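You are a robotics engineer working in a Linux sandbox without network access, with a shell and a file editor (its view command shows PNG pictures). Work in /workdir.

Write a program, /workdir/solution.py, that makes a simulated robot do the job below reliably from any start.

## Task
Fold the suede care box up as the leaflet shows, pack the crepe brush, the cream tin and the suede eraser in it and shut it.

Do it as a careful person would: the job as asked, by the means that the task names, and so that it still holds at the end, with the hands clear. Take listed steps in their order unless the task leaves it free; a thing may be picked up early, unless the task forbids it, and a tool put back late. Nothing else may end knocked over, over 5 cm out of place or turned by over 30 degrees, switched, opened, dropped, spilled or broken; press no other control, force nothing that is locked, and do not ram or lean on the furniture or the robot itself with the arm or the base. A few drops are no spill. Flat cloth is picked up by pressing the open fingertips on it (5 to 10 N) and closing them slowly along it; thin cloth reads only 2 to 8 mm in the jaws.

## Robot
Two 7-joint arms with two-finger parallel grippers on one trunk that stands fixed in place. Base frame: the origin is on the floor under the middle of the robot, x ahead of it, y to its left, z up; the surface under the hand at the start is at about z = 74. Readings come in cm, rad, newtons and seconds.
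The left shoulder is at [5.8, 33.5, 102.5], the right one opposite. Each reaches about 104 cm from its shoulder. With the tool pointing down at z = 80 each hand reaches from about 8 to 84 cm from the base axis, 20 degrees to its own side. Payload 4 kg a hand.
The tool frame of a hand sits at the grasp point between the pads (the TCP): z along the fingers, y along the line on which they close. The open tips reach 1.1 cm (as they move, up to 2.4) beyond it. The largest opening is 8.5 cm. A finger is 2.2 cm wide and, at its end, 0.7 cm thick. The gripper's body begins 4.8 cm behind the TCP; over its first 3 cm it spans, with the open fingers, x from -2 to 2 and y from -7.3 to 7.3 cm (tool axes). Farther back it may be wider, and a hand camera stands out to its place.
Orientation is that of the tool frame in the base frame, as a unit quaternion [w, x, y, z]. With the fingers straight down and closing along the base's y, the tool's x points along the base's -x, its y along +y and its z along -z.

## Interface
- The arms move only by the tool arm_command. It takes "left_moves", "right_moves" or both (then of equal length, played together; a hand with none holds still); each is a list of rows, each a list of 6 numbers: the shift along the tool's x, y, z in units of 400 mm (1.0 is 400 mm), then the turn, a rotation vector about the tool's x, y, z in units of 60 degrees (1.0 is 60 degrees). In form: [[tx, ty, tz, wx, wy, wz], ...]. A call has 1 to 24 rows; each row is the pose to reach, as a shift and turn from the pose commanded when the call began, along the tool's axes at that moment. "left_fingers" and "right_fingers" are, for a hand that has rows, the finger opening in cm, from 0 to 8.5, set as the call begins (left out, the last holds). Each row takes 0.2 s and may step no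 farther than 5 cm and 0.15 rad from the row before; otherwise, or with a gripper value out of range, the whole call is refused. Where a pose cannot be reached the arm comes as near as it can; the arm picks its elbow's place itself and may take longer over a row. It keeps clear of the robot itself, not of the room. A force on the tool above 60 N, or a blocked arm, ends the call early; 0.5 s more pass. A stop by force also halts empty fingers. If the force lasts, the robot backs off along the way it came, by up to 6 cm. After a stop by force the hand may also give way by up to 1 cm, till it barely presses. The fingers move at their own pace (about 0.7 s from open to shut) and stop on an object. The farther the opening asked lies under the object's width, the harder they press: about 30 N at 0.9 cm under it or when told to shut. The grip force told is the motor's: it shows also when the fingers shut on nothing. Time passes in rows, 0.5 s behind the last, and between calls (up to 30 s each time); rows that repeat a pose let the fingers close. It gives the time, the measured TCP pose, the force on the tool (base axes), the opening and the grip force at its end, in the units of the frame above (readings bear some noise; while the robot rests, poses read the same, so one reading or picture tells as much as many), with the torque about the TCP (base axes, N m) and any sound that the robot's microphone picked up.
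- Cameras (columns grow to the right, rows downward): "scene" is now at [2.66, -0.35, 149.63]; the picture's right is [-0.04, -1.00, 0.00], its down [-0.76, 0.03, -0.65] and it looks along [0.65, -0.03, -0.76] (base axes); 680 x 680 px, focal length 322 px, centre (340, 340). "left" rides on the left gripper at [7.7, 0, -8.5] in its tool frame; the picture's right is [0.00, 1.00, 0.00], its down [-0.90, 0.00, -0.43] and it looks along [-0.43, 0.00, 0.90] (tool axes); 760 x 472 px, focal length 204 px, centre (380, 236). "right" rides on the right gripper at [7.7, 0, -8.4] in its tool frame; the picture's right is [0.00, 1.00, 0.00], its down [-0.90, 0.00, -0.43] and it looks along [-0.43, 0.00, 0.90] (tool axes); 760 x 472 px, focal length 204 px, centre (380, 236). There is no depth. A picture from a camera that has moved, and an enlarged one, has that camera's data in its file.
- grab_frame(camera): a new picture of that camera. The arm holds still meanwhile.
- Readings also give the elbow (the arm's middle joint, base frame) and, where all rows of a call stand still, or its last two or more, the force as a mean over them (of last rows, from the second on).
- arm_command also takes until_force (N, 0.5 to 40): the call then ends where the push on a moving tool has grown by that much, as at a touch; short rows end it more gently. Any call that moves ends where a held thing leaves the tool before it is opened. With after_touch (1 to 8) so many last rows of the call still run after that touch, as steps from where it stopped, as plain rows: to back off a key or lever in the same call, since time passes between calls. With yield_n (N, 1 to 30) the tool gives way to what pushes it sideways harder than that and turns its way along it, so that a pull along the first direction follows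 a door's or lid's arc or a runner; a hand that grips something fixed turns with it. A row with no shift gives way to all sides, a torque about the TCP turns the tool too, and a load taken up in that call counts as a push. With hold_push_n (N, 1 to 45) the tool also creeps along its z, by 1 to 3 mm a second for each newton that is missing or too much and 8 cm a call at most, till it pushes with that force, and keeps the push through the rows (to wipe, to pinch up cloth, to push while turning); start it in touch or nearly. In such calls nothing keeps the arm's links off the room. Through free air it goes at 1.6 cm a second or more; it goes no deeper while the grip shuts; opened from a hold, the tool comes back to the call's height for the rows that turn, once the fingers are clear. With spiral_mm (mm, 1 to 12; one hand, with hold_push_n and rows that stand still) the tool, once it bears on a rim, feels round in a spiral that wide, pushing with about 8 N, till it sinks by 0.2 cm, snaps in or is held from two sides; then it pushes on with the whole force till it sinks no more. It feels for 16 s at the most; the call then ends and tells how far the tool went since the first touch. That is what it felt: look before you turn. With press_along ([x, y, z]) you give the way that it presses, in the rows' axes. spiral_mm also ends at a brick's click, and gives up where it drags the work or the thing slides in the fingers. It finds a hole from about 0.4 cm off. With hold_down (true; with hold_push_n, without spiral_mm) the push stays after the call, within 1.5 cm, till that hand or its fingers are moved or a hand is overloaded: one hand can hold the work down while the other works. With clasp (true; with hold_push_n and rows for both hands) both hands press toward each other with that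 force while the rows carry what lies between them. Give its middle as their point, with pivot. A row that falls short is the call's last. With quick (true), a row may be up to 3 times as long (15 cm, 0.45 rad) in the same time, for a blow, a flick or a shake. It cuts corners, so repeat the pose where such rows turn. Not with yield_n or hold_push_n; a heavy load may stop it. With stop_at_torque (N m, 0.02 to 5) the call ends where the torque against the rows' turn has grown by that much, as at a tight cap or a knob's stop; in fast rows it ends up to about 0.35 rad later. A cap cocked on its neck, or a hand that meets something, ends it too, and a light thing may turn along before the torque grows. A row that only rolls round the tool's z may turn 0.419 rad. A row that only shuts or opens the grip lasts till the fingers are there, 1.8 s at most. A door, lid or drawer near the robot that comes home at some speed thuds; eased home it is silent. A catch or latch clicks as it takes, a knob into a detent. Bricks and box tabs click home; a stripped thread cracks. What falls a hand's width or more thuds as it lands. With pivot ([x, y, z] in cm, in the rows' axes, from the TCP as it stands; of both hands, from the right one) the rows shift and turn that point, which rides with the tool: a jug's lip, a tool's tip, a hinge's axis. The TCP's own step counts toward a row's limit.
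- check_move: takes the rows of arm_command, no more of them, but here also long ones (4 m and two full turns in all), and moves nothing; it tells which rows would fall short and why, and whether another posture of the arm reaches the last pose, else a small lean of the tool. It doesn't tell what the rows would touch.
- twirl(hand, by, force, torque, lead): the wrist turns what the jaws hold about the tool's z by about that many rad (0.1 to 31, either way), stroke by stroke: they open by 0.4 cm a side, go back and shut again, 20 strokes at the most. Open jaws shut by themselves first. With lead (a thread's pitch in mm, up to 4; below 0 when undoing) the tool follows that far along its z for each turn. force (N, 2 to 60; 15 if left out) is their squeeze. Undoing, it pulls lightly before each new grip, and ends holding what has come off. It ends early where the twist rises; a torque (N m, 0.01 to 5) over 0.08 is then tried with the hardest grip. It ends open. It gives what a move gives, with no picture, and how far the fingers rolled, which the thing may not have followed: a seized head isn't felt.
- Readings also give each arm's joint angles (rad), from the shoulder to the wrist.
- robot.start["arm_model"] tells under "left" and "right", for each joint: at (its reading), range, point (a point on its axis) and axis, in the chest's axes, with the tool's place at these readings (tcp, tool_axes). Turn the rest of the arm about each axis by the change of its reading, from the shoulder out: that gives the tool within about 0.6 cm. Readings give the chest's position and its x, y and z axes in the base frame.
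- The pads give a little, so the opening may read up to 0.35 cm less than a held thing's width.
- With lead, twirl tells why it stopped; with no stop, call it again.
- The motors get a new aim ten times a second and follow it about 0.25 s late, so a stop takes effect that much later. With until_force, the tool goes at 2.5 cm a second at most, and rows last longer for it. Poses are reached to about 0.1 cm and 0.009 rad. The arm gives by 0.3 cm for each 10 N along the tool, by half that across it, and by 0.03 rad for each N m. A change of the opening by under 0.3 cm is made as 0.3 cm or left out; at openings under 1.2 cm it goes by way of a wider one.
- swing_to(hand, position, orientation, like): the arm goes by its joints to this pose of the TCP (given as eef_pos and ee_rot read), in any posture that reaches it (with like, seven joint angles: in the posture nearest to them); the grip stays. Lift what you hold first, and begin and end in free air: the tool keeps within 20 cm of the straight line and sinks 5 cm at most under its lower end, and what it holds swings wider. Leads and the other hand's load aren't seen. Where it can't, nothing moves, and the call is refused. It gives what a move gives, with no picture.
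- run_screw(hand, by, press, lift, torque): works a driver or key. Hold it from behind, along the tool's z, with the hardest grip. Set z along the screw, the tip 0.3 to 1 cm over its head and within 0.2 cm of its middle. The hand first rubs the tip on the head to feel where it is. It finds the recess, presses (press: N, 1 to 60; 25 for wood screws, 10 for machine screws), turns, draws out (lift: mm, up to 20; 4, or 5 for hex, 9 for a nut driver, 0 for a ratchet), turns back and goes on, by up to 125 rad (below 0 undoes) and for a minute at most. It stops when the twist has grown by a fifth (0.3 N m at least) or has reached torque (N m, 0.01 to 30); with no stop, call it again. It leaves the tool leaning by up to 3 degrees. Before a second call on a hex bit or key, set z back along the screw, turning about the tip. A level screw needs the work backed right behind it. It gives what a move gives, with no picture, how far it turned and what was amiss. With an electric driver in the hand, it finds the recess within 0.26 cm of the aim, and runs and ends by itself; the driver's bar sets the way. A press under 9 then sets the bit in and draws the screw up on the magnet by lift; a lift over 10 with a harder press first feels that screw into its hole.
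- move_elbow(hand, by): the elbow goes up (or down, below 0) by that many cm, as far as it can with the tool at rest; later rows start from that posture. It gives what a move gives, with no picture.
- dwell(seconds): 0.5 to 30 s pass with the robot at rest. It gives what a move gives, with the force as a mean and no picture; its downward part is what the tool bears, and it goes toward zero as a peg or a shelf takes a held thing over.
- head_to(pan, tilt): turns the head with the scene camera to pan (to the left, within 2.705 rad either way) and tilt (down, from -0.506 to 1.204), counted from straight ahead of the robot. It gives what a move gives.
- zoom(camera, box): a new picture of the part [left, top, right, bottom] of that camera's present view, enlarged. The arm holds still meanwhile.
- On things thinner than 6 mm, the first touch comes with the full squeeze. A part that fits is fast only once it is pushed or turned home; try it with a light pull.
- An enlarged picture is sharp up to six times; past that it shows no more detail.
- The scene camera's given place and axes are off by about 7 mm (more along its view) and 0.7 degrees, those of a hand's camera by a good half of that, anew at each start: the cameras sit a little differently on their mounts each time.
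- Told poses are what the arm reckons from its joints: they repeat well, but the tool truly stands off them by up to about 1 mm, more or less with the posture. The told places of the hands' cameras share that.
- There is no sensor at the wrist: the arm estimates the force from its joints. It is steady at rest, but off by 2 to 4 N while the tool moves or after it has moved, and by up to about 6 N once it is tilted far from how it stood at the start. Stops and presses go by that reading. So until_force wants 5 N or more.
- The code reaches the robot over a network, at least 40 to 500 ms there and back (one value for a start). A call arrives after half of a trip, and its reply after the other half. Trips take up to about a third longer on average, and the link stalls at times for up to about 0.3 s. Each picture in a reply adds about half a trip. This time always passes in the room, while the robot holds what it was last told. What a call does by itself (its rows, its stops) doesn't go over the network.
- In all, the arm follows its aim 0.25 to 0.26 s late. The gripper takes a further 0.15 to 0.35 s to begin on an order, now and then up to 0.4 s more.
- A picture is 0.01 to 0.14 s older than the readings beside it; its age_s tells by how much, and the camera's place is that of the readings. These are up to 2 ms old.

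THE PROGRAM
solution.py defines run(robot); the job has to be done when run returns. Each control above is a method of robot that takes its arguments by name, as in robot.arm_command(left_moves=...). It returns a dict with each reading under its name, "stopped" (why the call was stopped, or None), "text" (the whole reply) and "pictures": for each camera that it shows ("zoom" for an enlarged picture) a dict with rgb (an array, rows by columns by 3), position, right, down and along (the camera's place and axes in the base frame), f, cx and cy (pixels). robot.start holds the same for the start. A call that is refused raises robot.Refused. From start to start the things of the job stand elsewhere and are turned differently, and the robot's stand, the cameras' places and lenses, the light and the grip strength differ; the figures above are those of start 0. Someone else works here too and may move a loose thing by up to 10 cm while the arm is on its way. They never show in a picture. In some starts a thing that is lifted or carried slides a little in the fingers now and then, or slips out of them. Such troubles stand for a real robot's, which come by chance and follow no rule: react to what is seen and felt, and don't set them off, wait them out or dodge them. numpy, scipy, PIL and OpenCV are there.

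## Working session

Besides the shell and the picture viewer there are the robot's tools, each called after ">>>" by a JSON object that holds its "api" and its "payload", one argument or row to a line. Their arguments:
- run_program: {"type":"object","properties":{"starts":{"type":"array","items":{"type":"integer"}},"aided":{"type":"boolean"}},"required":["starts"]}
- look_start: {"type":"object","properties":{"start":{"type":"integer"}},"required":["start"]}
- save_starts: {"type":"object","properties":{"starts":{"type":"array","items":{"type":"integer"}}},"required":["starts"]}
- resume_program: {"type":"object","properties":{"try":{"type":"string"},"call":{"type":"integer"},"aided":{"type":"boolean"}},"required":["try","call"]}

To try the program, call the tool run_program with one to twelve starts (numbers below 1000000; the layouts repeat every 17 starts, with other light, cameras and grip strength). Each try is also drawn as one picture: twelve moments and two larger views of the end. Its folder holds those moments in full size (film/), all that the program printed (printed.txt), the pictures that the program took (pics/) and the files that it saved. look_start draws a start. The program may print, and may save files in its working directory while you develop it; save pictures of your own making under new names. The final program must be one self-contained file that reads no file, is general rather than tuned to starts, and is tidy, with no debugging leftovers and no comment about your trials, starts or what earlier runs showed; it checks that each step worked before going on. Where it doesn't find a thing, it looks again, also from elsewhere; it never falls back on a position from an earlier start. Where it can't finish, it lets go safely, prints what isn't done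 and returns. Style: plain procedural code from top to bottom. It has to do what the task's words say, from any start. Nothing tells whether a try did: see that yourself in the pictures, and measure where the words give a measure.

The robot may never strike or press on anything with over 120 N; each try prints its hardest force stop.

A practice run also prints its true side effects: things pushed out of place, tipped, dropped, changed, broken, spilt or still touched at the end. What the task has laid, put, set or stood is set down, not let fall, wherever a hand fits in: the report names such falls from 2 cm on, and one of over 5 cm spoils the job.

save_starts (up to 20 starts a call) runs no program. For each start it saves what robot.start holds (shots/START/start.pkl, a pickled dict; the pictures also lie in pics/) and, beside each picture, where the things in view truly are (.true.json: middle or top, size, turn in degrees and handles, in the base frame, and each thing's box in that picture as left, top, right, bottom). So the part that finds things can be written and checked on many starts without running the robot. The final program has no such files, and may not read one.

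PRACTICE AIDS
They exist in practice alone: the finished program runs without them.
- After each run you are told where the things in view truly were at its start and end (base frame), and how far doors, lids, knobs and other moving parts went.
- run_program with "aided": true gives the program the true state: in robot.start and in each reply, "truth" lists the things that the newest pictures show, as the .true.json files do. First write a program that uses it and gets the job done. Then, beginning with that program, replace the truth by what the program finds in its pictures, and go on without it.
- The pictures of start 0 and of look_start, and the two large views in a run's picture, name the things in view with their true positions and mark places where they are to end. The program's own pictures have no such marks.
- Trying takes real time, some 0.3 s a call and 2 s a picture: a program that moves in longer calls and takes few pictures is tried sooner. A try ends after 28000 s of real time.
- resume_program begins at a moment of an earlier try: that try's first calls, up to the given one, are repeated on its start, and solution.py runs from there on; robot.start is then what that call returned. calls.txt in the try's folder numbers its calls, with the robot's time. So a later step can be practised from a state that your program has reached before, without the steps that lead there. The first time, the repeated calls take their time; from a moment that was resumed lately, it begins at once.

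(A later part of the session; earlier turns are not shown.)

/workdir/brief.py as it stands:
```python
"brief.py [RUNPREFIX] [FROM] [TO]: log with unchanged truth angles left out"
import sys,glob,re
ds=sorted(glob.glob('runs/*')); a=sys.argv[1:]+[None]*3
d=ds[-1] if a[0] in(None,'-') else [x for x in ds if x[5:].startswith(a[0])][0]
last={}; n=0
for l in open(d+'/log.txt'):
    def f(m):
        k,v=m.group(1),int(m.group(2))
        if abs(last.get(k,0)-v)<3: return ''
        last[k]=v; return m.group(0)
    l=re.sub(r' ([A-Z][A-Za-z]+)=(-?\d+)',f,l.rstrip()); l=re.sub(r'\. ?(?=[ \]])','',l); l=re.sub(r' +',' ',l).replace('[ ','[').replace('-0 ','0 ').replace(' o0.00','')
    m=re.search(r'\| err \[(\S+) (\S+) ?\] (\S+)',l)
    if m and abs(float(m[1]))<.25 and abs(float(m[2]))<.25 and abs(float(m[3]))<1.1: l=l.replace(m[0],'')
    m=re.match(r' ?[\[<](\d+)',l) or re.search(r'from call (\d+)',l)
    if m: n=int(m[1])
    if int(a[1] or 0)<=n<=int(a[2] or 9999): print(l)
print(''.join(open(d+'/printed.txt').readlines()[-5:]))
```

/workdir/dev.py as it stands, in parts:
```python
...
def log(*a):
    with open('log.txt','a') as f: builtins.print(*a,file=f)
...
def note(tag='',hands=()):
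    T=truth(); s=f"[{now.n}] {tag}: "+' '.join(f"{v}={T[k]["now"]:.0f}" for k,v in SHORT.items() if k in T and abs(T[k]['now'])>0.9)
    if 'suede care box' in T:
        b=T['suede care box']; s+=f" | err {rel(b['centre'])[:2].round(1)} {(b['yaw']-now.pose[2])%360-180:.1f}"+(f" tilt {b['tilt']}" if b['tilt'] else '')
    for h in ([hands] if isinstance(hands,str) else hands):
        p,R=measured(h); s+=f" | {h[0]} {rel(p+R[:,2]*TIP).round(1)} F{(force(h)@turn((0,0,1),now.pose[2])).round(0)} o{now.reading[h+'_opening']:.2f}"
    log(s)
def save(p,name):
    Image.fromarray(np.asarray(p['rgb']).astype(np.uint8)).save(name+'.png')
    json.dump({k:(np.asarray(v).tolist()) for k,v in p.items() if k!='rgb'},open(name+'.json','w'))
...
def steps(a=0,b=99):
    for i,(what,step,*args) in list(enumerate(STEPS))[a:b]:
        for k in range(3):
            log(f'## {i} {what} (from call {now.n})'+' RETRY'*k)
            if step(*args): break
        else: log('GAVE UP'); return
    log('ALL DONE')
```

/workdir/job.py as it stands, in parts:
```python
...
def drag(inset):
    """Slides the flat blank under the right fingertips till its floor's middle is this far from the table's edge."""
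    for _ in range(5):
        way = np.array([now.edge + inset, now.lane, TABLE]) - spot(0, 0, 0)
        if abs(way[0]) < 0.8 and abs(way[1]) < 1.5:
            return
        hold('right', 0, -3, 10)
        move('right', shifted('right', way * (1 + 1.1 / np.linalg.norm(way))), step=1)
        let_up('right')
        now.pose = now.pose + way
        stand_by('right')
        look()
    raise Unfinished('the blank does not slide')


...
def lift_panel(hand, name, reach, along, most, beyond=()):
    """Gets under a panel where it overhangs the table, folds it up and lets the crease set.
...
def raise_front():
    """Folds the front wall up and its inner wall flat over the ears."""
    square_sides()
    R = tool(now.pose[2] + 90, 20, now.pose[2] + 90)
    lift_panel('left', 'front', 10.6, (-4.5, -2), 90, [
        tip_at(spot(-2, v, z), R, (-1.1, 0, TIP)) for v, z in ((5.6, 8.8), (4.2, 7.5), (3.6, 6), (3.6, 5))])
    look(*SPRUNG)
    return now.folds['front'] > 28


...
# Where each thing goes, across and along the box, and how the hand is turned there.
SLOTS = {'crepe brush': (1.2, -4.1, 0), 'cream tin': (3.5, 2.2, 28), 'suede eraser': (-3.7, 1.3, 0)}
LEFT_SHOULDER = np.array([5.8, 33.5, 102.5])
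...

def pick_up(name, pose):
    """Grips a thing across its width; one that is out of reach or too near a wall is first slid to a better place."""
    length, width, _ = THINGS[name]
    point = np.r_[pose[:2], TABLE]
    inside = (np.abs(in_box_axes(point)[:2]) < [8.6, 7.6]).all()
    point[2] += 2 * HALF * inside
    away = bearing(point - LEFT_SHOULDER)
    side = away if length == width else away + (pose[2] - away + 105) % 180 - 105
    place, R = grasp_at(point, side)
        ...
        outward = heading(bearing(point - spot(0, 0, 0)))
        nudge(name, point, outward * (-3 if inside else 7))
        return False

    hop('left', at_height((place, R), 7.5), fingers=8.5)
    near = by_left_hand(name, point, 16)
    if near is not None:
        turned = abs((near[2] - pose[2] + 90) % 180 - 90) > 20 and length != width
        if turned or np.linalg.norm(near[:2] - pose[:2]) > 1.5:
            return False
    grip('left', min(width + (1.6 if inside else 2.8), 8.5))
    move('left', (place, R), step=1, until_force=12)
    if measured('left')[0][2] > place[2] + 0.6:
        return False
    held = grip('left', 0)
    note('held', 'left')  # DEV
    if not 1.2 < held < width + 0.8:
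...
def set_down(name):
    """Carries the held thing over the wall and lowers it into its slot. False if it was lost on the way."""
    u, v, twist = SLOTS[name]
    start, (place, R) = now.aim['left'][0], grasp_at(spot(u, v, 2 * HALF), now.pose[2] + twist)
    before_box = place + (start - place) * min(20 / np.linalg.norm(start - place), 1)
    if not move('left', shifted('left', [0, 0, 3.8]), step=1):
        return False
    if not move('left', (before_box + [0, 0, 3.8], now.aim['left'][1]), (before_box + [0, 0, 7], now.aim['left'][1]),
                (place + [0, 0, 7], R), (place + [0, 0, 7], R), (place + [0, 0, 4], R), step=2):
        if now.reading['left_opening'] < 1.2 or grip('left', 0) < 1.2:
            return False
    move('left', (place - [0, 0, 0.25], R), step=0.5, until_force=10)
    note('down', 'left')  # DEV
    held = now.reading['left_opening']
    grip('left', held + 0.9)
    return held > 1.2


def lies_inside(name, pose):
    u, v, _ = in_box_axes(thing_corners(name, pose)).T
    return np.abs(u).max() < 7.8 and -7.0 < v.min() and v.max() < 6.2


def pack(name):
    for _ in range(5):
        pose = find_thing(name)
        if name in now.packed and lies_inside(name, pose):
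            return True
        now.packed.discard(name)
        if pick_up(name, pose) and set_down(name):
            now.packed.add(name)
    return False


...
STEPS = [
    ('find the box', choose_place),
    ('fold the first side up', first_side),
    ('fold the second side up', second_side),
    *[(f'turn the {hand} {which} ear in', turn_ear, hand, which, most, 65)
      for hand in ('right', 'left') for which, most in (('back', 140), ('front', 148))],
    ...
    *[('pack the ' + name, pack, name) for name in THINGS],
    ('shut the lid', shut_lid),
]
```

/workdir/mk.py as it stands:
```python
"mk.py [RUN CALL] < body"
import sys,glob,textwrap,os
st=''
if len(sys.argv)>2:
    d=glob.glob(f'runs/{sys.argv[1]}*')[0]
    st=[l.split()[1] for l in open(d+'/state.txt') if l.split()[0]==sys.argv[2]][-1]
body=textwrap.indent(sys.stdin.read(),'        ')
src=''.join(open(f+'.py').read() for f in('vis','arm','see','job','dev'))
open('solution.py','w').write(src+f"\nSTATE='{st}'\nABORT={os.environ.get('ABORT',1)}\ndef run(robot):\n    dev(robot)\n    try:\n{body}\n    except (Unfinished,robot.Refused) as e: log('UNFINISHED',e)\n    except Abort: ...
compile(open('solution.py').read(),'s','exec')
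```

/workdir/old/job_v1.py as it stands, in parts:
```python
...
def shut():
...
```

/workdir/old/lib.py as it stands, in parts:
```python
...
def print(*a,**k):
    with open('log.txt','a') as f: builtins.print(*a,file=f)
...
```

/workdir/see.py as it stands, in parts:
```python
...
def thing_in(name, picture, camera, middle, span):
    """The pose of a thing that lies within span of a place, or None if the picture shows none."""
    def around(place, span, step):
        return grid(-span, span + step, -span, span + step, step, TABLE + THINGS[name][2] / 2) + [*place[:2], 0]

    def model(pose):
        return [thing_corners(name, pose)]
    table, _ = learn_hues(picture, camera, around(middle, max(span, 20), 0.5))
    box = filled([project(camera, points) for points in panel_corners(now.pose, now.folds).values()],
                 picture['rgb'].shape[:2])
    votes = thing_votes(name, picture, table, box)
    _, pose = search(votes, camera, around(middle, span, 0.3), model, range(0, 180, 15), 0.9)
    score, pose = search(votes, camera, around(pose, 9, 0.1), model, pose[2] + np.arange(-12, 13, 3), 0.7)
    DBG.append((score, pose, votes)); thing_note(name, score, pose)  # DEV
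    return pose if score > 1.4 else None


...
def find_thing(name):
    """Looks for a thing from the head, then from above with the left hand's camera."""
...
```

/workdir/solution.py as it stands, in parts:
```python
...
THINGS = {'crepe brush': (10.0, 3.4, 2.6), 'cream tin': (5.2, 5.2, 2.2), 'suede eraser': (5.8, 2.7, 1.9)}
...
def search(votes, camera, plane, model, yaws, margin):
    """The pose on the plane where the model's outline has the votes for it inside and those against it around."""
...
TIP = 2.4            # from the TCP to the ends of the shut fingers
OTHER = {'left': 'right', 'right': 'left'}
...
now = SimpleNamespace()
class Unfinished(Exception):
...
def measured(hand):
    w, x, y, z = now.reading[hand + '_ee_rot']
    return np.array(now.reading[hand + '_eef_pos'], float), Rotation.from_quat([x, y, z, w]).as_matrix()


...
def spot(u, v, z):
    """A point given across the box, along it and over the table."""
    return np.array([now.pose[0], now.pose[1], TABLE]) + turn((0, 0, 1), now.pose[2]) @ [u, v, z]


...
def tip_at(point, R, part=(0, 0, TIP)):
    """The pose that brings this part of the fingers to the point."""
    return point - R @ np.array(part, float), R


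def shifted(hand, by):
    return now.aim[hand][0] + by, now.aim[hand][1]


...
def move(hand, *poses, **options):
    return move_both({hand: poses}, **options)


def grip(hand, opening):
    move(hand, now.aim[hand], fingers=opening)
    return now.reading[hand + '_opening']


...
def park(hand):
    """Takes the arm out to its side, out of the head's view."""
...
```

```bash
cd /workdir; python3 brief.py | grep -vE "look (1.00|0.9[5-9]) d\[[^]]*\] : *$"
```

```text
## 0 find the box (from call 0)
[13] survey 1.73 0.84 0.94 E47.9 [64.07 -6.22 -14.57]: 
[16] crepe brush 1.76 [90.2 24.4 48] rel[17.6 36.2] err [-0.6 0.1] -4 z75.3 tilt0
[16] cream tin 1.93 [77.3 16.7 84] rel[7 25.5] err [-0.5 -0] 16 z75.1 tilt0
[16] suede eraser 1.65 [67.4 20.5 153] rel[-3.5 26.7] err [-0.5 -0.1] 2 z74.9 tilt0
lane -14.0
## 1 fold the first side up (from call 16)
[35] folded: SL=136 FEL=-3 BEL=-3 | err [0.4 0.2] -2.8 | l [-6.7 3.8 2.4] F[-5 -3 7] | r [1 -1 0.8] F[3 1 15]
[41] look 0.99 d[0.3 0 -2.7] ls=80: | err [0 0.1] -1.1
 left side 81 (0.34/0.027)
## 2 fold the second side up (from call 41)
[51] look 1.00 d[0 -0.1 -0.5] : SL=82 
[60] folded: SR=139 FER=-8 BER=-8  | l [-0.3 -2.4 0.7] F[1 1 20] | r [7 -4.1 2.2] F[9 -2 10]
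[66] look 0.99 d[0.1 0.1 -0.1] rs=86: SR=84 
 right side 86 (0.41/0.032)
## 3 turn the right back ear in (from call 66)
[72] ear: BER=137  | l [-1.7 0.5 0.7] F[-1 0 14] | r [4.4 -5.5 3.4] F[0 0 1]
[78] look 1.00 d[0 0.2 -0.1] ls=83 rs=81 rbe=80: SR=78 BER=80 
 right back ear 78 (0.32/0.033)
## 4 turn the right front ear in (from call 78)
[85] ear: SR=81 FER=141  | l [-2 0.4 0.8] F[-1 0 15] | r [4.8 4.9 3.4] F[1 3 0]
[91] look 1.00 d[0 0.4 -0.4] ls=83 rs=81 rfe=84: SR=78 FER=83 
 right front ear 80 (0.31/0.033)
## 5 turn the left back ear in (from call 91)
[107] ear: BEL=132  | l [-4.4 -5.5 3.5] F[2 0 2] | r [1.7 0.2 0.8] F[1 2 14]
[113] look 1.00 d[-0.1 -0.1 -0.1] ls=81 rs=79 lbe=80: SL=77 BEL=77 
 left back ear 75 (0.32/0.033)
## 6 turn the left front ear in (from call 113)
[119] ear: FEL=139  | l [-4.7 4.9 3.4] F[2 0 2] | r [1.6 0.2 0.8] F[1 -1 16]
[125] look 1.00 d[0 -0.1 -0.2] ls=80 rs=79 lfe=84: FEL=82 
 left front ear 80 (0.30/0.033)
## 7 fold the front wall up (from call 125)
[136] look 0.99 d[0.3 -0.2 -0.6] : SL=83 
[140] look 0.99 d[0.1 0.1 0] : BER=75 
[144] squared: SR=85 
[148] folded: SR=82 FEL=107 FER=113 FW=93 WT=57 IW=14  | l [-2 4.8 6.3] F[-3 15 25] | r [3.4 -2.8 0.8] F[0 -2 22]
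[154] look 0.83 d[0.2 -0.2 0.6] front=50 top=39 inner=14: FEL=82 FER=84 FW=52 WT=46 IW=2 
## 8 roll the inner wall over and seat its tabs (from call 154)
[158] look 0.82 d[0 0 0.1] : SR=85 | err [0.1 0.1] -1.1
[162] squared: | err [0.1 0.1] -1.1
[166] roll: | err [0.1 0.1] -1.1 | l [-1 15.5 3.9] F[0 -1 1] o4.40
[167] roll: SL=80 FEL=87 FER=88 FW=78 WT=52 | err [0.1 0.1] -1.1 | l [-1 8.8 4.9] F[0 -1 2] o6.48
[168] roll: FEL=91 FW=84 WT=56 | err [0.1 0.1] -1.1 | l [-0.9 7.2 5.1] F[0 0 2] o5.80
[169] roll: FEL=100 FER=96 FW=90 WT=59 | err [0.1 0.1] -1.1 | l [-1 6 5.1] F[1 1 3] o4.99
[170] roll: SL=84 FEL=103 FER=99 WT=65 IW=13 | err [0.1 0.1] -1.1 | l [-1 5.9 4.8] F[-1 6 6] o4.31
[171] roll: IW=29 | err [0.1 0.1] -1.1 | l [-1 5.8 4.5] F[0 7 11] o4.40
[172] roll: WT=58 IW=46 | err [0.1 0.1] -1.1 | l [-1 5.7 3.9] F[-2 8 19] o4.71
[173] roll: SL=89 SR=89 FEL=93 FER=93 WT=86 IW=51 | err [0.1 0.1] -1.1 | l [-0.9 5.8 1.7] F[0 6 10] o4.56
 <174> stopped in row 2 (left hand): the held thing left the tool; the commanded pose is now the measured one
[175] roll: FEL=90 FER=90 WT=89 IW=61  | l [-1 6.3 1] F[1 -1 0] o3.41
 <176> stopped in row 2 (left hand): the held thing left the tool; the commanded pose is now the measured one
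[177] roll: WT=94 IW=66  | l [-1 6.7 1.1] F[0 -1 -1] o2.45
 <178> stopped in row 1 (left hand): the held thing left the tool; the commanded pose is now the measured one
[179] roll: WT=82 IW=84  | l [-1 6.9 1.3] F[1 -3 4] o1.92
[181] pinched: WT=72 IW=109  | l [-1 7.4 1.3] F[-1 -2 7] o0.93
[183] pinched: WT=76 IW=104  | l [-1 7.4 1.3] F[0 -2 1] o0.93
[184] open: 
 <188> heard: click, click
[190] seat: WT=88 IW=91  | l [0.1 6.6 5.2] F[0 0 20]
[195] look 0.99 d[0.2 0 0.6] front=89 top=82 inner=98 ls=89 rs=90 lfe=90 rfe=90: 
## 9 set the left back ear square (from call 195)
[213] ear: BEL=152  | l [-4.9 -4.5 3.4] F[2 0 0] | r [1.6 0.4 0.8] F[2 0 17]
[219] look 1.00 d[0 0 0] ls=88 rs=90 lbe=88: BEL=90 
 left back ear 88 (0.33/0.033)
## 10 set the right back ear square (from call 219)
[235] ear: BER=157  | l [-1.6 0.6 0.7] F[-1 -1 16] | r [5 -4.5 3.3] F[0 1 1]
[241] look 1.00 d[0.1 0.1 0.3] ls=91 rs=90 rbe=88: BER=93 
 right back ear 91 (0.32/0.032)
## 11 fold the lid flap up (from call 241)
[258] folded: Flap=117  | l [-2.9 -26.9 2.3] F[1 -4 2] | r [2.5 -17.9 0.8] F[2 0 20]
[264] look 1.00 d[0 0 -0.1] flap=69: Flap=70 
 flap 69 (0.40/0.027)
## 12 fold the left wing up (from call 264)
[281] folded: WL=147 | err [0.3 0.1] -0.7 | l [-7 -21 1.5] F[-2 -1 4] | r [1.1 -18.4 0.7] F[3 2 19]
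[287] look 1.00 d[0.1 -0.2 -0.4] lw=87: WL=88 
 left wing 88 (0.45/0.027)
## 13 fold the right wing up (from call 287)
[295] folded: WR=146  | l [-1 -18.6 0.7] F[-1 -1 22] | r [7.1 -21 1.4] F[5 0 4]
[301] look 1.00 d[0 0.1 0.2] rw=89: WR=88 
 right wing 89 (0.40/0.027)
## 14 fold the back wall up (from call 301)
[311] look 1.00 d[-0.1 0.1 1.2] : | err [0.1 -0] -1.2
[315] look 0.97 d[0.1 0 -0] : | err [0.1 0] -1.1
[318] back: BW=90 Lid=10 | err [0.1 0] -1.1 | r [0.1 -6.7 16.5] F[1 -2 2]
[325] look 1.00 d[0 0 -0.2] back=43 lid=3: BW=44 
## 15 pack the crepe brush (from call 325)
[329] crepe brush 1.73 [90.2 24.5 48] rel[11.9 44] err [-0.6 0.2] -4 z75.3 tilt0
[334] nudged:  | l [2.2 40.7 3.1] F[2 -1 8]
[339] crepe brush 1.74 [78.4 25.5 48] rel[0.7 40.1] err [-0.6 0.1] -3 z75.3 tilt0
[343] crepe brush 1.86 [78.9 25.9 51] rel[1 40.7] err [-0.1 0.5] 0 z75.3 tilt0
[346] held:  | l [0.9 40.4 0.8] F[0 -2 3] o3.44
[350] down:  | l [1.7 -4.3 1.1] F[0 -2 5] o3.41
[355] crepe brush 1.53 [61.9 -15.7 162] rel[2.4 -4.2] err [0.7 -0.1] 5 z75.6 tilt0
## 16 pack the cream tin (from call 355)
[357] cream tin 1.92 [77.3 16.7 39] rel[3.3 31.7] err [-0.5 -0] -29 z75.1 tilt0
[361] cream tin 2.02 [77.8 16.9 9] rel[3.7 32] err [0 0.2] -59 z75.1 tilt0
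[364] held:  | l [3.7 31.9 0.6] F[1 -1 3] o5.08
[367] down:  | l [3.9 2.5 0.9] F[-1 -1 7] o5.08
[372] cream tin 1.78 [66.8 -10.3 33] rel[4.7 2.7] err [0.8 -0] -52 z75.4 tilt0
## 17 pack the suede eraser (from call 372)
[374] suede eraser 1.67 [67.4 20.5 153] rel[-7.3 31.1] err [-0.5 -0.1] 2 z74.9 tilt0
[378] suede eraser 1.70 [68 20.8 150] rel[-6.9 31.6] err [0.1 0.2] -1 z74.9 tilt0
[381] held:  | l [-6.9 31.4 0.6] F[0 0 2] o2.60
[384] down:  | l [-3.1 1.6 0.9] F[-2 0 6] o2.60
[389] suede eraser 1.60 [59.5 -8.3 156] rel[-2.8 1.6] err [0.3 -0.1] 1 z75.2 tilt0
## 18 shut the lid (from call 389)
[396] lid: BW=90 Lid=70  | l [0.1 9 1.9] F[1 -1 1] | r [0 -1.4 8] F[1 -1 2]
[397] pushed: Flap=102  | l [0.2 7.4 7.1] F[1 2 1] | r [0 -1.4 8.1] F[1 -2 4]
[398] tucked: Lid=78  | l [0.2 7.6 5.8] F[1 2 3] | r [0.1 -1 6.9] F[0 -4 4]
[400] down: Lid=92 Flap=88  | l [0.1 9 1.9] F[2 0 2] | r [0.1 -0.4 5.1] F[1 -3 6]
[403] pressed:  | l [0.2 5.4 5.1] F[-2 0 11] | r [0.1 -0.5 5.1] F[3 -2 6]
[410] look 1.00 d[0.1 0.1 0.2] back=89 lid=93: | err [0.1 0] -1.1
ALL DONE
```

View /workdir/runs/047_start7/film.png

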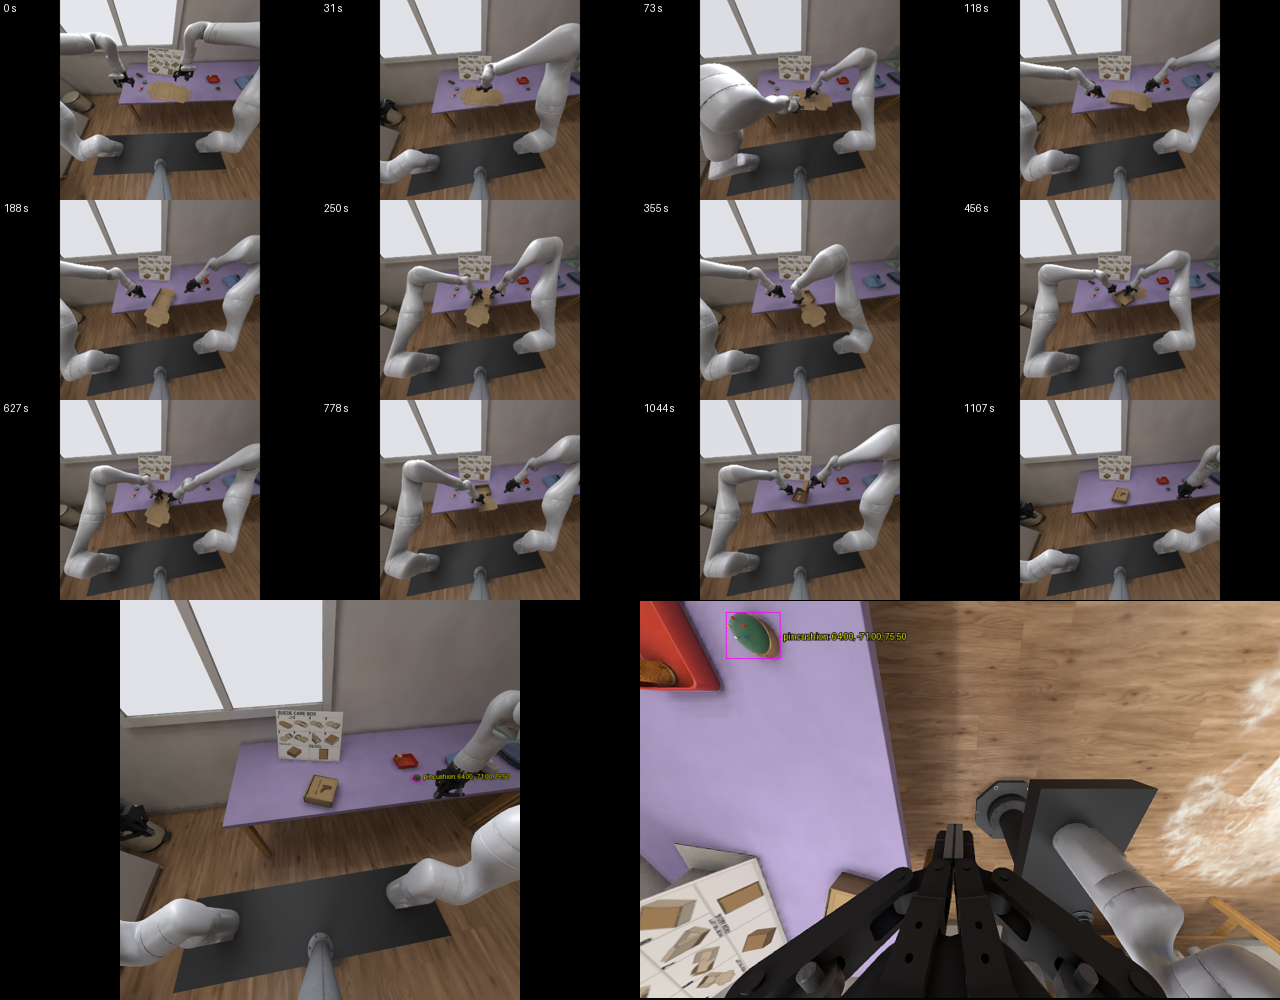

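```bash
cd /workdir && ls runs | tail -3 && mkdir -p old/v3 && cp vis.py arm.py see.py job.py old/v3/ && nproc
```

```text
045_start3
046_start3
047_start7
2
```

```bash
cd /workdir && tail -2 runs/047*/log.txt | head -1 | cut -c1-200; python3 - <<'E'
s=open('job.py').read()
s=s.replace("""    lift_panel('left', 'front', 10.6, (-4.5, -2), 90, [
        tip_at(spot(-2, v, z), R, (-1.1, 0, TIP)) for v, z in ((5.6, 8.8), (4.2, 7.5), (3.6, 6), (3.6, 5))])""",
"""    over = (5.6, 8.8), (3.9, 8.0), (2.3, 7.2), (1.9, 6.2), (1.9, 5.4)
    lift_panel('left', 'front', 10.6, (-4.5, -2), 90, [tip_at(spot(-2, v, z), R, (-1.1, 0, TIP)) for v, z in over])""")
s=s.replace("'crepe brush': (1.2, -4.1, 0), 'cream tin': (3.5, 2.2, 28)","'crepe brush': (0.5, -4.1, 0), 'cream tin': (3.2, 2.2, 28)")
s=s.replace("def pick_up(name, pose):","def pick_up(name, pose, leeway):").replace("- pose[:2]) > 1.5:","- pose[:2]) > leeway:")
s=s.replace("""    for _ in range(5):
        pose = find_thing(name)""","""    for leeway in (1.4, 1.8, 2.2, 2.6):
        pose = find_thing(name)""").replace("pick_up(name, pose) and","pick_up(name, pose, leeway) and")
s=s.replace("np.abs(u).max() < 7.8","np.abs(u).max() < 8.0")
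s=s.replace("[0, 0, 7]","[0, 0, 6.4]")
s=s.replace("""    ('shut the lid', shut_lid),
]
""","""    ('get all three things to lie inside', lambda: all(map(pack, THINGS))),
    ('shut the lid', shut_lid),
]
""")
open('job.py','w').write(s)
s=open('see.py').read()
s=s.replace("return pose if score > 1.4 else None","return pose if score > (1.1 if name in now.packed else 1.4) else None")
open('see.py','w').write(s)
open('end.py','w').write('''

def let_go():
    """Sets down whatever is held and takes both hands clear."""
    for hand in OTHER:
        now.aim[hand] = measured(hand)
        opening = now.reading[hand + '_opening']
        if now.reading[hand + '_finger_force'] > 5 and opening > 0.1:
            move(hand, shifted(hand, [0, 0, -8]), step=0.5, until_force=8)
            grip(hand, opening + 1.5)
        park(hand)


def run(robot):
    now.robot, now.reading, now.clicks, now.packed = robot, dict(robot.start), 0, set()
    now.aim = {hand: measured(hand) for hand in OTHER}
    for done, (_, step, *arguments) in enumerate(STEPS):
        try:
            if not any(step(*arguments) for _ in range(4)):
                raise Unfinished('a step failed its check four times')
        except (Unfinished, robot.Refused) as trouble:
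            print(f'Stopped, as {trouble}. Not done:', '; '.join(what for what, *_ in STEPS[done:]))
            let_go()
            return
    print('The box is folded, packed and shut.')
''')
open('final.py','w').write('''import re,ast
doc=\'\'\'"""Folds the suede care box, packs the brush, the tin and the eraser in it and shuts it.

The blank is slid so that each panel in turn overhangs the table's edge, where a finger gets under it
while the other hand holds the box down. A model of the box is fitted to the head's pictures before
and after each step. Lengths are in cm and angles in degrees; u runs across the box, v toward its front.
"""
\'\'\'
src=doc+''.join(l for f in('vis','arm','see','job','end') for l in open(f+'.py') if not l.rstrip().endswith('# DEV'))
ast.parse(src); open('solution.py','w').write(src)
print(len(src.splitlines()),'lines; longest',max(map(len,src.splitlines())),[w for w in('DBG','note(','log(f','save(','truth') if w in src])
''')
s=open('dev.py').read()
s=s.replace("for k in range(3):","for k in range(4):")
open('dev.py','w').write(s)
open('odd.py','w').write('''"odd.py RUN...: only the unusual lines of each log"
import sys,glob,re,subprocess
for r in sys.argv[1:]:
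    d=glob.glob(f'runs/{r}*')[0]; print('=====',d); head=''
    L=subprocess.run(['python3','brief.py',r],capture_output=True,text=True).stdout.splitlines()
    for l in L:
        if l.startswith('##'):
            head=l
            if 'RETRY' in l: print(l); head=''
            continue
        m=re.search(r'look (\\S+) d\\[(\\S+) (\\S+) (\\S+?) ?\\]',l); F=[abs(float(x)) for f in re.findall(r'F\\[([^]]*)\\]',l) for x in f.split()]
        e=re.search(r'err \\[(\\S+) (\\S+?) ?\\] (\\S+)',l); t=re.search(r'(brush|tin|eraser) (\\S+) \\[',l)
        odd=(m and (float(m[1])<.8 or max(abs(float(m[2])),abs(float(m[3])))>1.4)) or (e and (max(abs(float(e[1])),abs(float(e[2])))>(1 if t else .45) or not t and abs(float(e[3]))>2.5)) or (t and float(t[2])<1.5) or (F and max(F)>(17 if 'roll' in l else 27)) or (l.lstrip().startswith('<') and 'click' not in l and not('left the tool' in l and 'roll' in last)) or re.search('DONE|GAVE|UNFIN|refused|Error|lane|survey|nudged|tilt [1-9]',l)
        if not l.lstrip().startswith('<'): last=l
        if odd:
            if head: print(head); head=''
            print(l[:150])
    print(re.sub(r'.*: ','',[l for l in open(d+'/log.txt') if ' look ' in l][-1]).strip())
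''')
E
python3 final.py; echo 'steps()' | ABORT=0 python3 mk.py
```

```text
[410] look 1.00 d[0.1 0.1 0.2] back=89 lid=93:  | err [0.1 0. ] -1.1
960 lines; longest 123 []
```

>>> {"api": "run_program", "payload": {
  "starts": [1,5,11,13],
  "aided": true
}}

```text
start 1: the program ran to its end; ended at 965 s after 355 calls; force stops 0; side effects: none; picture: runs/048_start1/film.png
truly, at the start (base frame, cm): suede care box middle [62.3, -25.4, 74.1], turned 178.0 degrees; crepe brush middle [73.0, 2.0, 75.3], turned -142.0 degrees; suede care box inside top [62.3, -25.6, 74.3], turned 178.0 degrees; cream tin middle [87.2, 11.2, 75.1], turned -35.0 degrees; suede eraser middle [53.3, -1.1, 74.9], turned -130.0 degrees; suede care box right side middle [51.1, -25.0, 74.1], turned to -0.0 degrees (shut 90.0, open 0.0); suede care box right back ear middle [50.8, -35.2, 74.1], turned to 0.0 degrees (shut 90.0, open 0.0); suede care box right front ear middle [51.5, -14.8, 74.1], turned to -0.0 degrees (shut 90.0, open 0.0); suede care box inner wall middle [62.9, -9.5, 74.1], turned to -0.0 degrees (shut 90.0, open 0.0); suede care box back wall middle [62.0, -35.6, 74.1], turned to -0.0 degrees (shut 90.0, open 0.0); suede care box right lid wing middle [51.5, -45.3, 74.1], turned to 0.0 degrees (shut 90.0, open 0.0); suede care box wall top middle [62.8, -12.3, 74.1], turned to -0.0 degrees (shut 90.0, open 0.0); suede care box front wall middle [62.7, -15.2, 74.1], turned to -0.0 degrees (shut 90.0, open 0.0); suede care box lid middle [61.6, -45.3, 74.1], turned to 0.0 degrees (shut 90.0, open 0.0); suede care box left side middle [73.5, -25.8, 74.1], turned to -0.0 degrees (shut 90.0, open 0.0); suede care box left back ear middle [73.2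, -36.0, 74.1], turned to 0.0 degrees (shut 90.0, open 0.0)
truly, at the end (base frame, cm): suede care box middle [51.2, -24.7, 74.2], turned -149.0 degrees; crepe brush middle [73.0, 2.0, 75.3], turned -142.0 degrees; suede care box inside top [51.3, -24.9, 74.3], turned -149.0 degrees; cream tin middle [87.2, 11.2, 75.1], turned -35.0 degrees; suede eraser middle [53.3, -1.1, 74.9], turned -130.0 degrees; suede care box right lid wing middle [53.0, -47.3, 74.2], turned to 0.3 degrees (shut 90.0, open 0.0); suede care box wall top middle [45.7, -15.5, 78.5], turned to 31.0 degrees (shut 90.0, open 0.0); suede care box inner wall middle [46.8, -17.4, 79.9], turned to 72.5 degrees (shut 90.0, open 0.0); suede care box left front ear middle [52.5, -15.0, 77.0], turned to 82.9 degrees (shut 90.0, open 0.0); suede care box right back ear middle [50.0, -34.7, 77.0], turned to 78.4 degrees (shut 90.0, open 0.0); suede care box front wall middle [46.5, -16.8, 76.2], turned to 52.4 degrees (shut 90.0, open 0.0); suede care box lid middle [61.5, -41.8, 74.1], turned to -0.0 degrees (shut 90.0, open 0.0); suede care box back wall middle [56.5, -33.5, 74.2], turned to 0.0 degrees (shut 90.0, open 0.0); suede care box right front ear middle [42.1, -21.3, 77.0], turned to 83.7 degrees (shut 90.0, open 0.0); suede care box right side middle [43.6, -29.3, 76.7], turned to 83.7 degrees (shut 90.0, open 0.0); suede care box left side middle [58.9, -20.1, 76.7], turned to 84.1 degrees (shut 90.0, open 0.0)
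truly, parts that move: suede care box right side turns from 90 (shut) to 0 (open) degrees: -0 at the start, -0 to 139.6 on the way, 83.7 at the end; suede care box right back ear turns from 90 (shut) to 0 (open) degrees: 0 at the start, -10.4 to 134.1 on the way, 78.4 at the end; suede care box right front ear turns from 90 (shut) to 0 (open) degrees: -0 at the start, -10.4 to 141.1 on the way, 83.7 at the end; suede care box inner wall turns from 90 (shut) to 0 (open) degrees: -0 at the start, -0 to 122 on the way, 72.5 at the end; suede care box back wall turns from 90 (shut) to 0 (open) degrees: -0 at the start, -0.2 to 0.5 on the way, 0 at the end; suede care box right lid wing turns from 90 (shut) to 0 (open) degrees: 0 at the start, 0 to 0.3 on the way, 0.3 at the end; suede care box wall top turns from 90 (shut) to 0 (open) degrees: -0 at the start, -0 to 58.2 on the way, 31 at the end; suede care box front wall turns from 90 (shut) to 0 (open) degrees: -0 at the start, -0 to 92.6 on the way, 52.4 at the end

start 5: the program ran to its end; ended at 857 s after 380 calls; force stops 0; side effects: none; picture: runs/048_start5/film.png
truly, at the start (base frame, cm): suede care box middle [69.9, -14.6, 74.1], turned 148.0 degrees; crepe brush middle [70.3, 25.2, 75.3], turned -11.0 degrees; suede care box inside top [69.8, -14.7, 74.3], turned 148.0 degrees; cream tin middle [54.0, 21.1, 75.1], turned -64.0 degrees; suede eraser middle [58.0, 2.9, 74.9], turned 80.0 degrees; suede care box right lid wing middle [50.6, -26.4, 74.1], turned to 0.0 degrees (shut 90.0, open 0.0); suede care box right back ear middle [55.0, -17.3, 74.1], turned to 0.0 degrees (shut 90.0, open 0.0); suede care box lid middle [59.4, -31.5, 74.1], turned to 0.0 degrees (shut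 90.0, open 0.0); suede care box back wall middle [64.5, -23.3, 74.1], turned to -0.0 degrees (shut 90.0, open 0.0); suede care box right side middle [60.3, -8.7, 74.1], turned to -0.0 degrees (shut 90.0, open 0.0); suede care box lid flap middle [54.6, -39.4, 74.1], turned to 0.0 degrees (shut 90.0, open 0.0); suede care box left lid wing middle [67.9, -37.1, 74.1], turned to 0.0 degrees (shut 90.0, open 0.0); suede care box left back ear middle [74.1, -29.1, 74.1], turned to 0.0 degrees (shut 90.0, open 0.0); suede care box right front ear middle [65.7, 0.1, 74.1], turned to -0.0 degrees (shut 90.0, open 0.0); suede care box left side middle [79.4, -20.4, 74.1], turned to -0.0 degrees (shut 90.0, open 0.0); suede care box front wall middle [75.3, -5.8, 74.1], turned to -0.0 degrees (shut 90.0, open 0.0)
truly, at the end (base frame, cm): suede care box middle [51.7, -21.2, 74.2], turned -149.0 degrees; crepe brush middle [70.3, 25.2, 75.3], turned -11.0 degrees; suede care box inside top [51.8, -21.3, 74.3], turned -149.0 degrees; cream tin middle [54.0, 21.1, 75.1], turned -64.0 degrees; suede eraser middle [57.4, 3.3, 74.9], turned 67.0 degrees; suede care box right lid wing middle [53.4, -43.8, 74.2], turned to 0.3 degrees (shut 90.0, open 0.0); suede care box wall top middle [46.2, -11.9, 78.5], turned to 31.2 degrees (shut 90.0, open 0.0); suede care box inner wall middle [47.3, -13.8, 79.9], turned to 73.1 degrees (shut 90.0, open 0.0); suede care box right back ear middle [50.6, -31.1, 76.9], turned to 77.9 degrees (shut 90.0, open 0.0); suede care box left front ear middle [52.9, -11.6, 76.9], turned to 83.9 degrees (shut 90.0, open 0.0); suede care box front wall middle [47.0, -13.3, 76.2], turned to 52.3 degrees (shut 90.0, open 0.0); suede care box lid middle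 [62.0, -38.3, 74.2], turned to -0.0 degrees (shut 90.0, open 0.0); suede care box back wall middle [57.0, -30.0, 74.2], turned to 0.0 degrees (shut 90.0, open 0.0); suede care box right side middle [44.1, -25.7, 76.7], turned to 85.7 degrees (shut 90.0, open 0.0); suede care box right front ear middle [42.7, -17.7, 76.9], turned to 84.1 degrees (shut 90.0, open 0.0); suede care box left side middle [59.3, -16.6, 76.7], turned to 85.5 degrees (shut 90.0, open 0.0)
truly, parts that move: suede care box right lid wing turns from 90 (shut) to 0 (open) degrees: 0 at the start, 0 to 0.3 on the way, 0.3 at the end; suede care box right back ear turns from 90 (shut) to 0 (open) degrees: 0 at the start, -19 to 133.4 on the way, 77.9 at the end; suede care box lid turns from 90 (shut) to 0 (open) degrees: 0 at the start, -0.7 to 0 on the way, -0 at the end; suede care box back wall turns from 90 (shut) to 0 (open) degrees: -0 at the start, -0.5 to 0.3 on the way, 0 at the end; suede care box right side turns from 90 (shut) to 0 (open) degrees: -0 at the start, -0 to 142.9 on the way, 85.7 at the end; suede care box lid flap turns from 90 (shut) to 0 (open) degrees: 0 at the start, 0 to 0 on the way, 0 at the end; suede care box left lid wing turns from 90 (shut) to 0 (open) degrees: 0 at the start, 0 to 0.1 on the way, 0.1 at the end; suede care box left back ear turns from 90 (shut) to 0 (open) degrees: 0 at the start, -17.9 to 137.5 on the way, 73.3 at the end

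start 11: the program ran to its end; ended at 796 s after 346 calls; force stops 0; side effects: none; picture: runs/048_start11/film.png
truly, at the start (base frame, cm): suede care box middle [64.7, -22.1, 74.1], turned -157.0 degrees; crepe brush middle [86.1, 10.1, 75.3], turned 164.0 degrees; suede care box inside top [64.8, -22.2, 74.3], turned -157.0 degrees; cream tin middle [67.8, 19.2, 75.1], turned 83.0 degrees; suede eraser middle [62.5, 7.9, 74.9], turned -145.0 degrees; suede care box right front ear middle [50.4, -16.9, 74.1], turned to -0.0 degrees (shut 90.0, open 0.0); suede care box right side middle [54.4, -26.4, 74.1], turned to -0.0 degrees (shut 90.0, open 0.0); suede care box front wall middle [60.8, -12.7, 74.1], turned to -0.0 degrees (shut 90.0, open 0.0); suede care box wall top middle [59.7, -10.0, 74.1], turned to -0.0 degrees (shut 90.0, open 0.0); suede care box inner wall middle [58.6, -7.4, 74.1], turned to -0.0 degrees (shut 90.0, open 0.0); suede care box right back ear middle [58.3, -35.8, 74.1], turned to 0.0 degrees (shut 90.0, open 0.0); suede care box back wall middle [68.7, -31.5, 74.1], turned to -0.0 degrees (shut 90.0, open 0.0); suede care box left front ear middle [71.1, -8.3, 74.1], turned to -0.0 degrees (shut 90.0, open 0.0); suede care box left side middle [75.1, -17.8, 74.1], turned to -0.0 degrees (shut 90.0, open 0.0); suede care box right lid wing middle [63.2, -44.7, 74.1], turned to 0.0 degrees (shut 90.0, open 0.0); suede care box left back ear middle [79.0, -27.2, 74.1], turned to 0.0 degrees (shut 90.0, open 0.0)
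truly, at the end (base frame, cm): suede care box middle [56.8, -16.0, 74.1], turned -150.0 degrees; crepe brush middle [86.1, 10.1, 75.3], turned 164.0 degrees; suede care box inside top [56.9, -16.1, 74.3], turned -150.0 degrees; cream tin middle [67.8, 19.2, 75.1], turned 83.0 degrees; suede eraser middle [62.5, 7.9, 74.9], turned -145.0 degrees; suede care box right lid wing middle [58.0, -38.6, 74.2], turned to 0.4 degrees (shut 90.0, open 0.0); suede care box wall top middle [51.5, -6.6, 78.5], turned to 31.5 degrees (shut 90.0, open 0.0); suede care box inner wall middle [52.6, -8.6, 79.9], turned to 72.1 degrees (shut 90.0, open 0.0); suede care box right back ear middle [55.3, -25.9, 77.0], turned to 77.8 degrees (shut 90.0, open 0.0); suede care box left front ear middle [58.2, -6.4, 76.9], turned to 83.7 degrees (shut 90.0, open 0.0); suede care box front wall middle [52.2, -8.0, 76.2], turned to 52.4 degrees (shut 90.0, open 0.0); suede care box lid middle [66.7, -33.3, 74.2], turned to -0.0 degrees (shut 90.0, open 0.0); suede care box back wall middle [61.9, -24.9, 74.2], turned to 0.0 degrees (shut 90.0, open 0.0); suede care box right front ear middle [47.7, -12.3, 77.0], turned to 82.0 degrees (shut 90.0, open 0.0); suede care box right side middle [49.0, -20.4, 76.7], turned to 82.9 degrees (shut 90.0, open 0.0); suede care box lid flap middle [71.2, -41.3, 74.2], turned to 0.0 degrees (shut 90.0, open 0.0)
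truly, parts that move: suede care box right front ear turns from 90 (shut) to 0 (open) degrees: -0 at the start, -8 to 138.2 on the way, 82 at the end; suede care box right side turns from 90 (shut) to 0 (open) degrees: -0 at the start, -0 to 138.4 on the way, 82.9 at the end; suede care box front wall turns from 90 (shut) to 0 (open) degrees: -0 at the start, -0 to 92.4 on the way, 52.4 at the end; suede care box wall top turns from 90 (shut) to 0 (open) degrees: -0 at the start, -0 to 58.4 on the way, 31.5 at the end; suede care box inner wall turns from 90 (shut) to 0 (open) degrees: -0 at the start, -0 to 121.7 on the way, 72.1 at the end; suede care box right back ear turns from 90 (shut) to 0 (open) degrees: 0 at the start, -8 to 132.4 on the way, 77.8 at the end; suede care box back wall turns from 90 (shut) to 0 (open) degrees: -0 at the start, -0.6 to 0.6 on the way, 0 at the end; suede care box left front ear turns from 90 (shut) to 0 (open) degrees: -0 at the start, -16.4 to 141 on the way, 83.7 at the end

start 13: the program ran to its end; ended at 897 s after 353 calls; force stops 0; side effects: none; picture: runs/048_start13/film.png
truly, at the start (base frame, cm): suede care box middle [57.7, -23.8, 74.1], turned -179.0 degrees; crepe brush middle [55.0, 2.6, 75.3], turned 91.0 degrees; suede care box inside top [57.7, -24.0, 74.3], turned -179.0 degrees; cream tin middle [82.7, 5.9, 75.1], turned -2.0 degrees; suede eraser middle [64.2, 5.3, 74.9], turned -16.0 degrees; suede care box right back ear middle [46.7, -34.2, 74.1], turned to 0.0 degrees (shut 90.0, open 0.0); suede care box right side middle [46.5, -24.0, 74.1], turned to -0.0 degrees (shut 90.0, open 0.0); suede care box right lid wing middle [47.9, -44.2, 74.1], turned to 0.0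 degrees (shut 90.0, open 0.0); suede care box back wall middle [57.9, -34.0, 74.1], turned to -0.0 degrees (shut 90.0, open 0.0); suede care box right front ear middle [46.3, -13.8, 74.1], turned to -0.0 degrees (shut 90.0, open 0.0); suede care box lid middle [58.1, -43.7, 74.1], turned to 0.0 degrees (shut 90.0, open 0.0); suede care box inner wall middle [57.4, -7.8, 74.1], turned to -0.0 degrees (shut 90.0, open 0.0); suede care box front wall middle [57.5, -13.6, 74.1], turned to -0.0 degrees (shut 90.0, open 0.0); suede care box wall top middle [57.4, -10.7, 74.1], turned to -0.0 degrees (shut 90.0, open 0.0); suede care box left back ear middle [69.1, -33.8, 74.1], turned to 0.0 degrees (shut 90.0, open 0.0); suede care box lid flap middle [58.2, -53.0, 74.1], turned to 0.0 degrees (shut 90.0, open 0.0)
truly, at the end (base frame, cm): suede care box middle [51.6, -23.5, 74.1], turned -149.0 degrees; crepe brush middle [55.0, 2.6, 75.3], turned 91.0 degrees; suede care box inside top [51.6, -23.7, 74.3], turned -149.0 degrees; cream tin middle [82.7, 5.9, 75.1], turned -2.0 degrees; suede eraser middle [64.2, 5.3, 74.9], turned -16.0 degrees; suede care box right lid wing middle [53.4, -46.1, 74.2], turned to 0.3 degrees (shut 90.0, open 0.0); suede care box wall top middle [45.9, -14.3, 78.5], turned to 35.6 degrees (shut 90.0, open 0.0); suede care box inner wall middle [47.2, -16.3, 79.7], turned to 72.3 degrees (shut 90.0, open 0.0); suede care box right back ear middle [50.4, -33.7, 77.0], turned to 75.3 degrees (shut 90.0, open 0.0); suede care box left front ear middle [52.7, -13.9, 77.0], turned to 83.2 degrees (shut 90.0, open 0.0); suede care box front wall middle [46.8, -15.7, 76.2], turned to 52.4 degrees (shut 90.0, open 0.0); suede care box lid middle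 [61.9, -40.6, 74.2], turned to -0.1 degrees (shut 90.0, open 0.0); suede care box back wall middle [56.9, -32.3, 74.2], turned to 0.1 degrees (shut 90.0, open 0.0); suede care box right side middle [43.9, -28.2, 76.7], turned to 82.6 degrees (shut 90.0, open 0.0); suede care box right front ear middle [42.4, -20.2, 77.1], turned to 84.1 degrees (shut 90.0, open 0.0); suede care box left side middle [59.1, -18.9, 76.7], turned to 84.5 degrees (shut 90.0, open 0.0)
truly, parts that move: suede care box right back ear turns from 90 (shut) to 0 (open) degrees: 0 at the start, -6.9 to 129.9 on the way, 75.3 at the end; suede care box right side turns from 90 (shut) to 0 (open) degrees: -0 at the start, -0 to 137.9 on the way, 82.6 at the end; suede care box right lid wing turns from 90 (shut) to 0 (open) degrees: 0 at the start, 0 to 0.3 on the way, 0.3 at the end; suede care box back wall turns from 90 (shut) to 0 (open) degrees: -0 at the start, -0.1 to 0.3 on the way, 0.1 at the end; suede care box right front ear turns from 90 (shut) to 0 (open) degrees: -0 at the start, -6.9 to 142.3 on the way, 84.1 at the end; suede care box lid turns from 90 (shut) to 0 (open) degrees: 0 at the start, -1 to 0 on the way, -0.1 at the end; suede care box inner wall turns from 90 (shut) to 0 (open) degrees: -0 at the start, -0 to 123.4 on the way, 72.3 at the end; suede care box front wall turns from 90 (shut) to 0 (open) degrees: -0 at the start, -0 to 92.9 on the way, 52.4 at the end
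```

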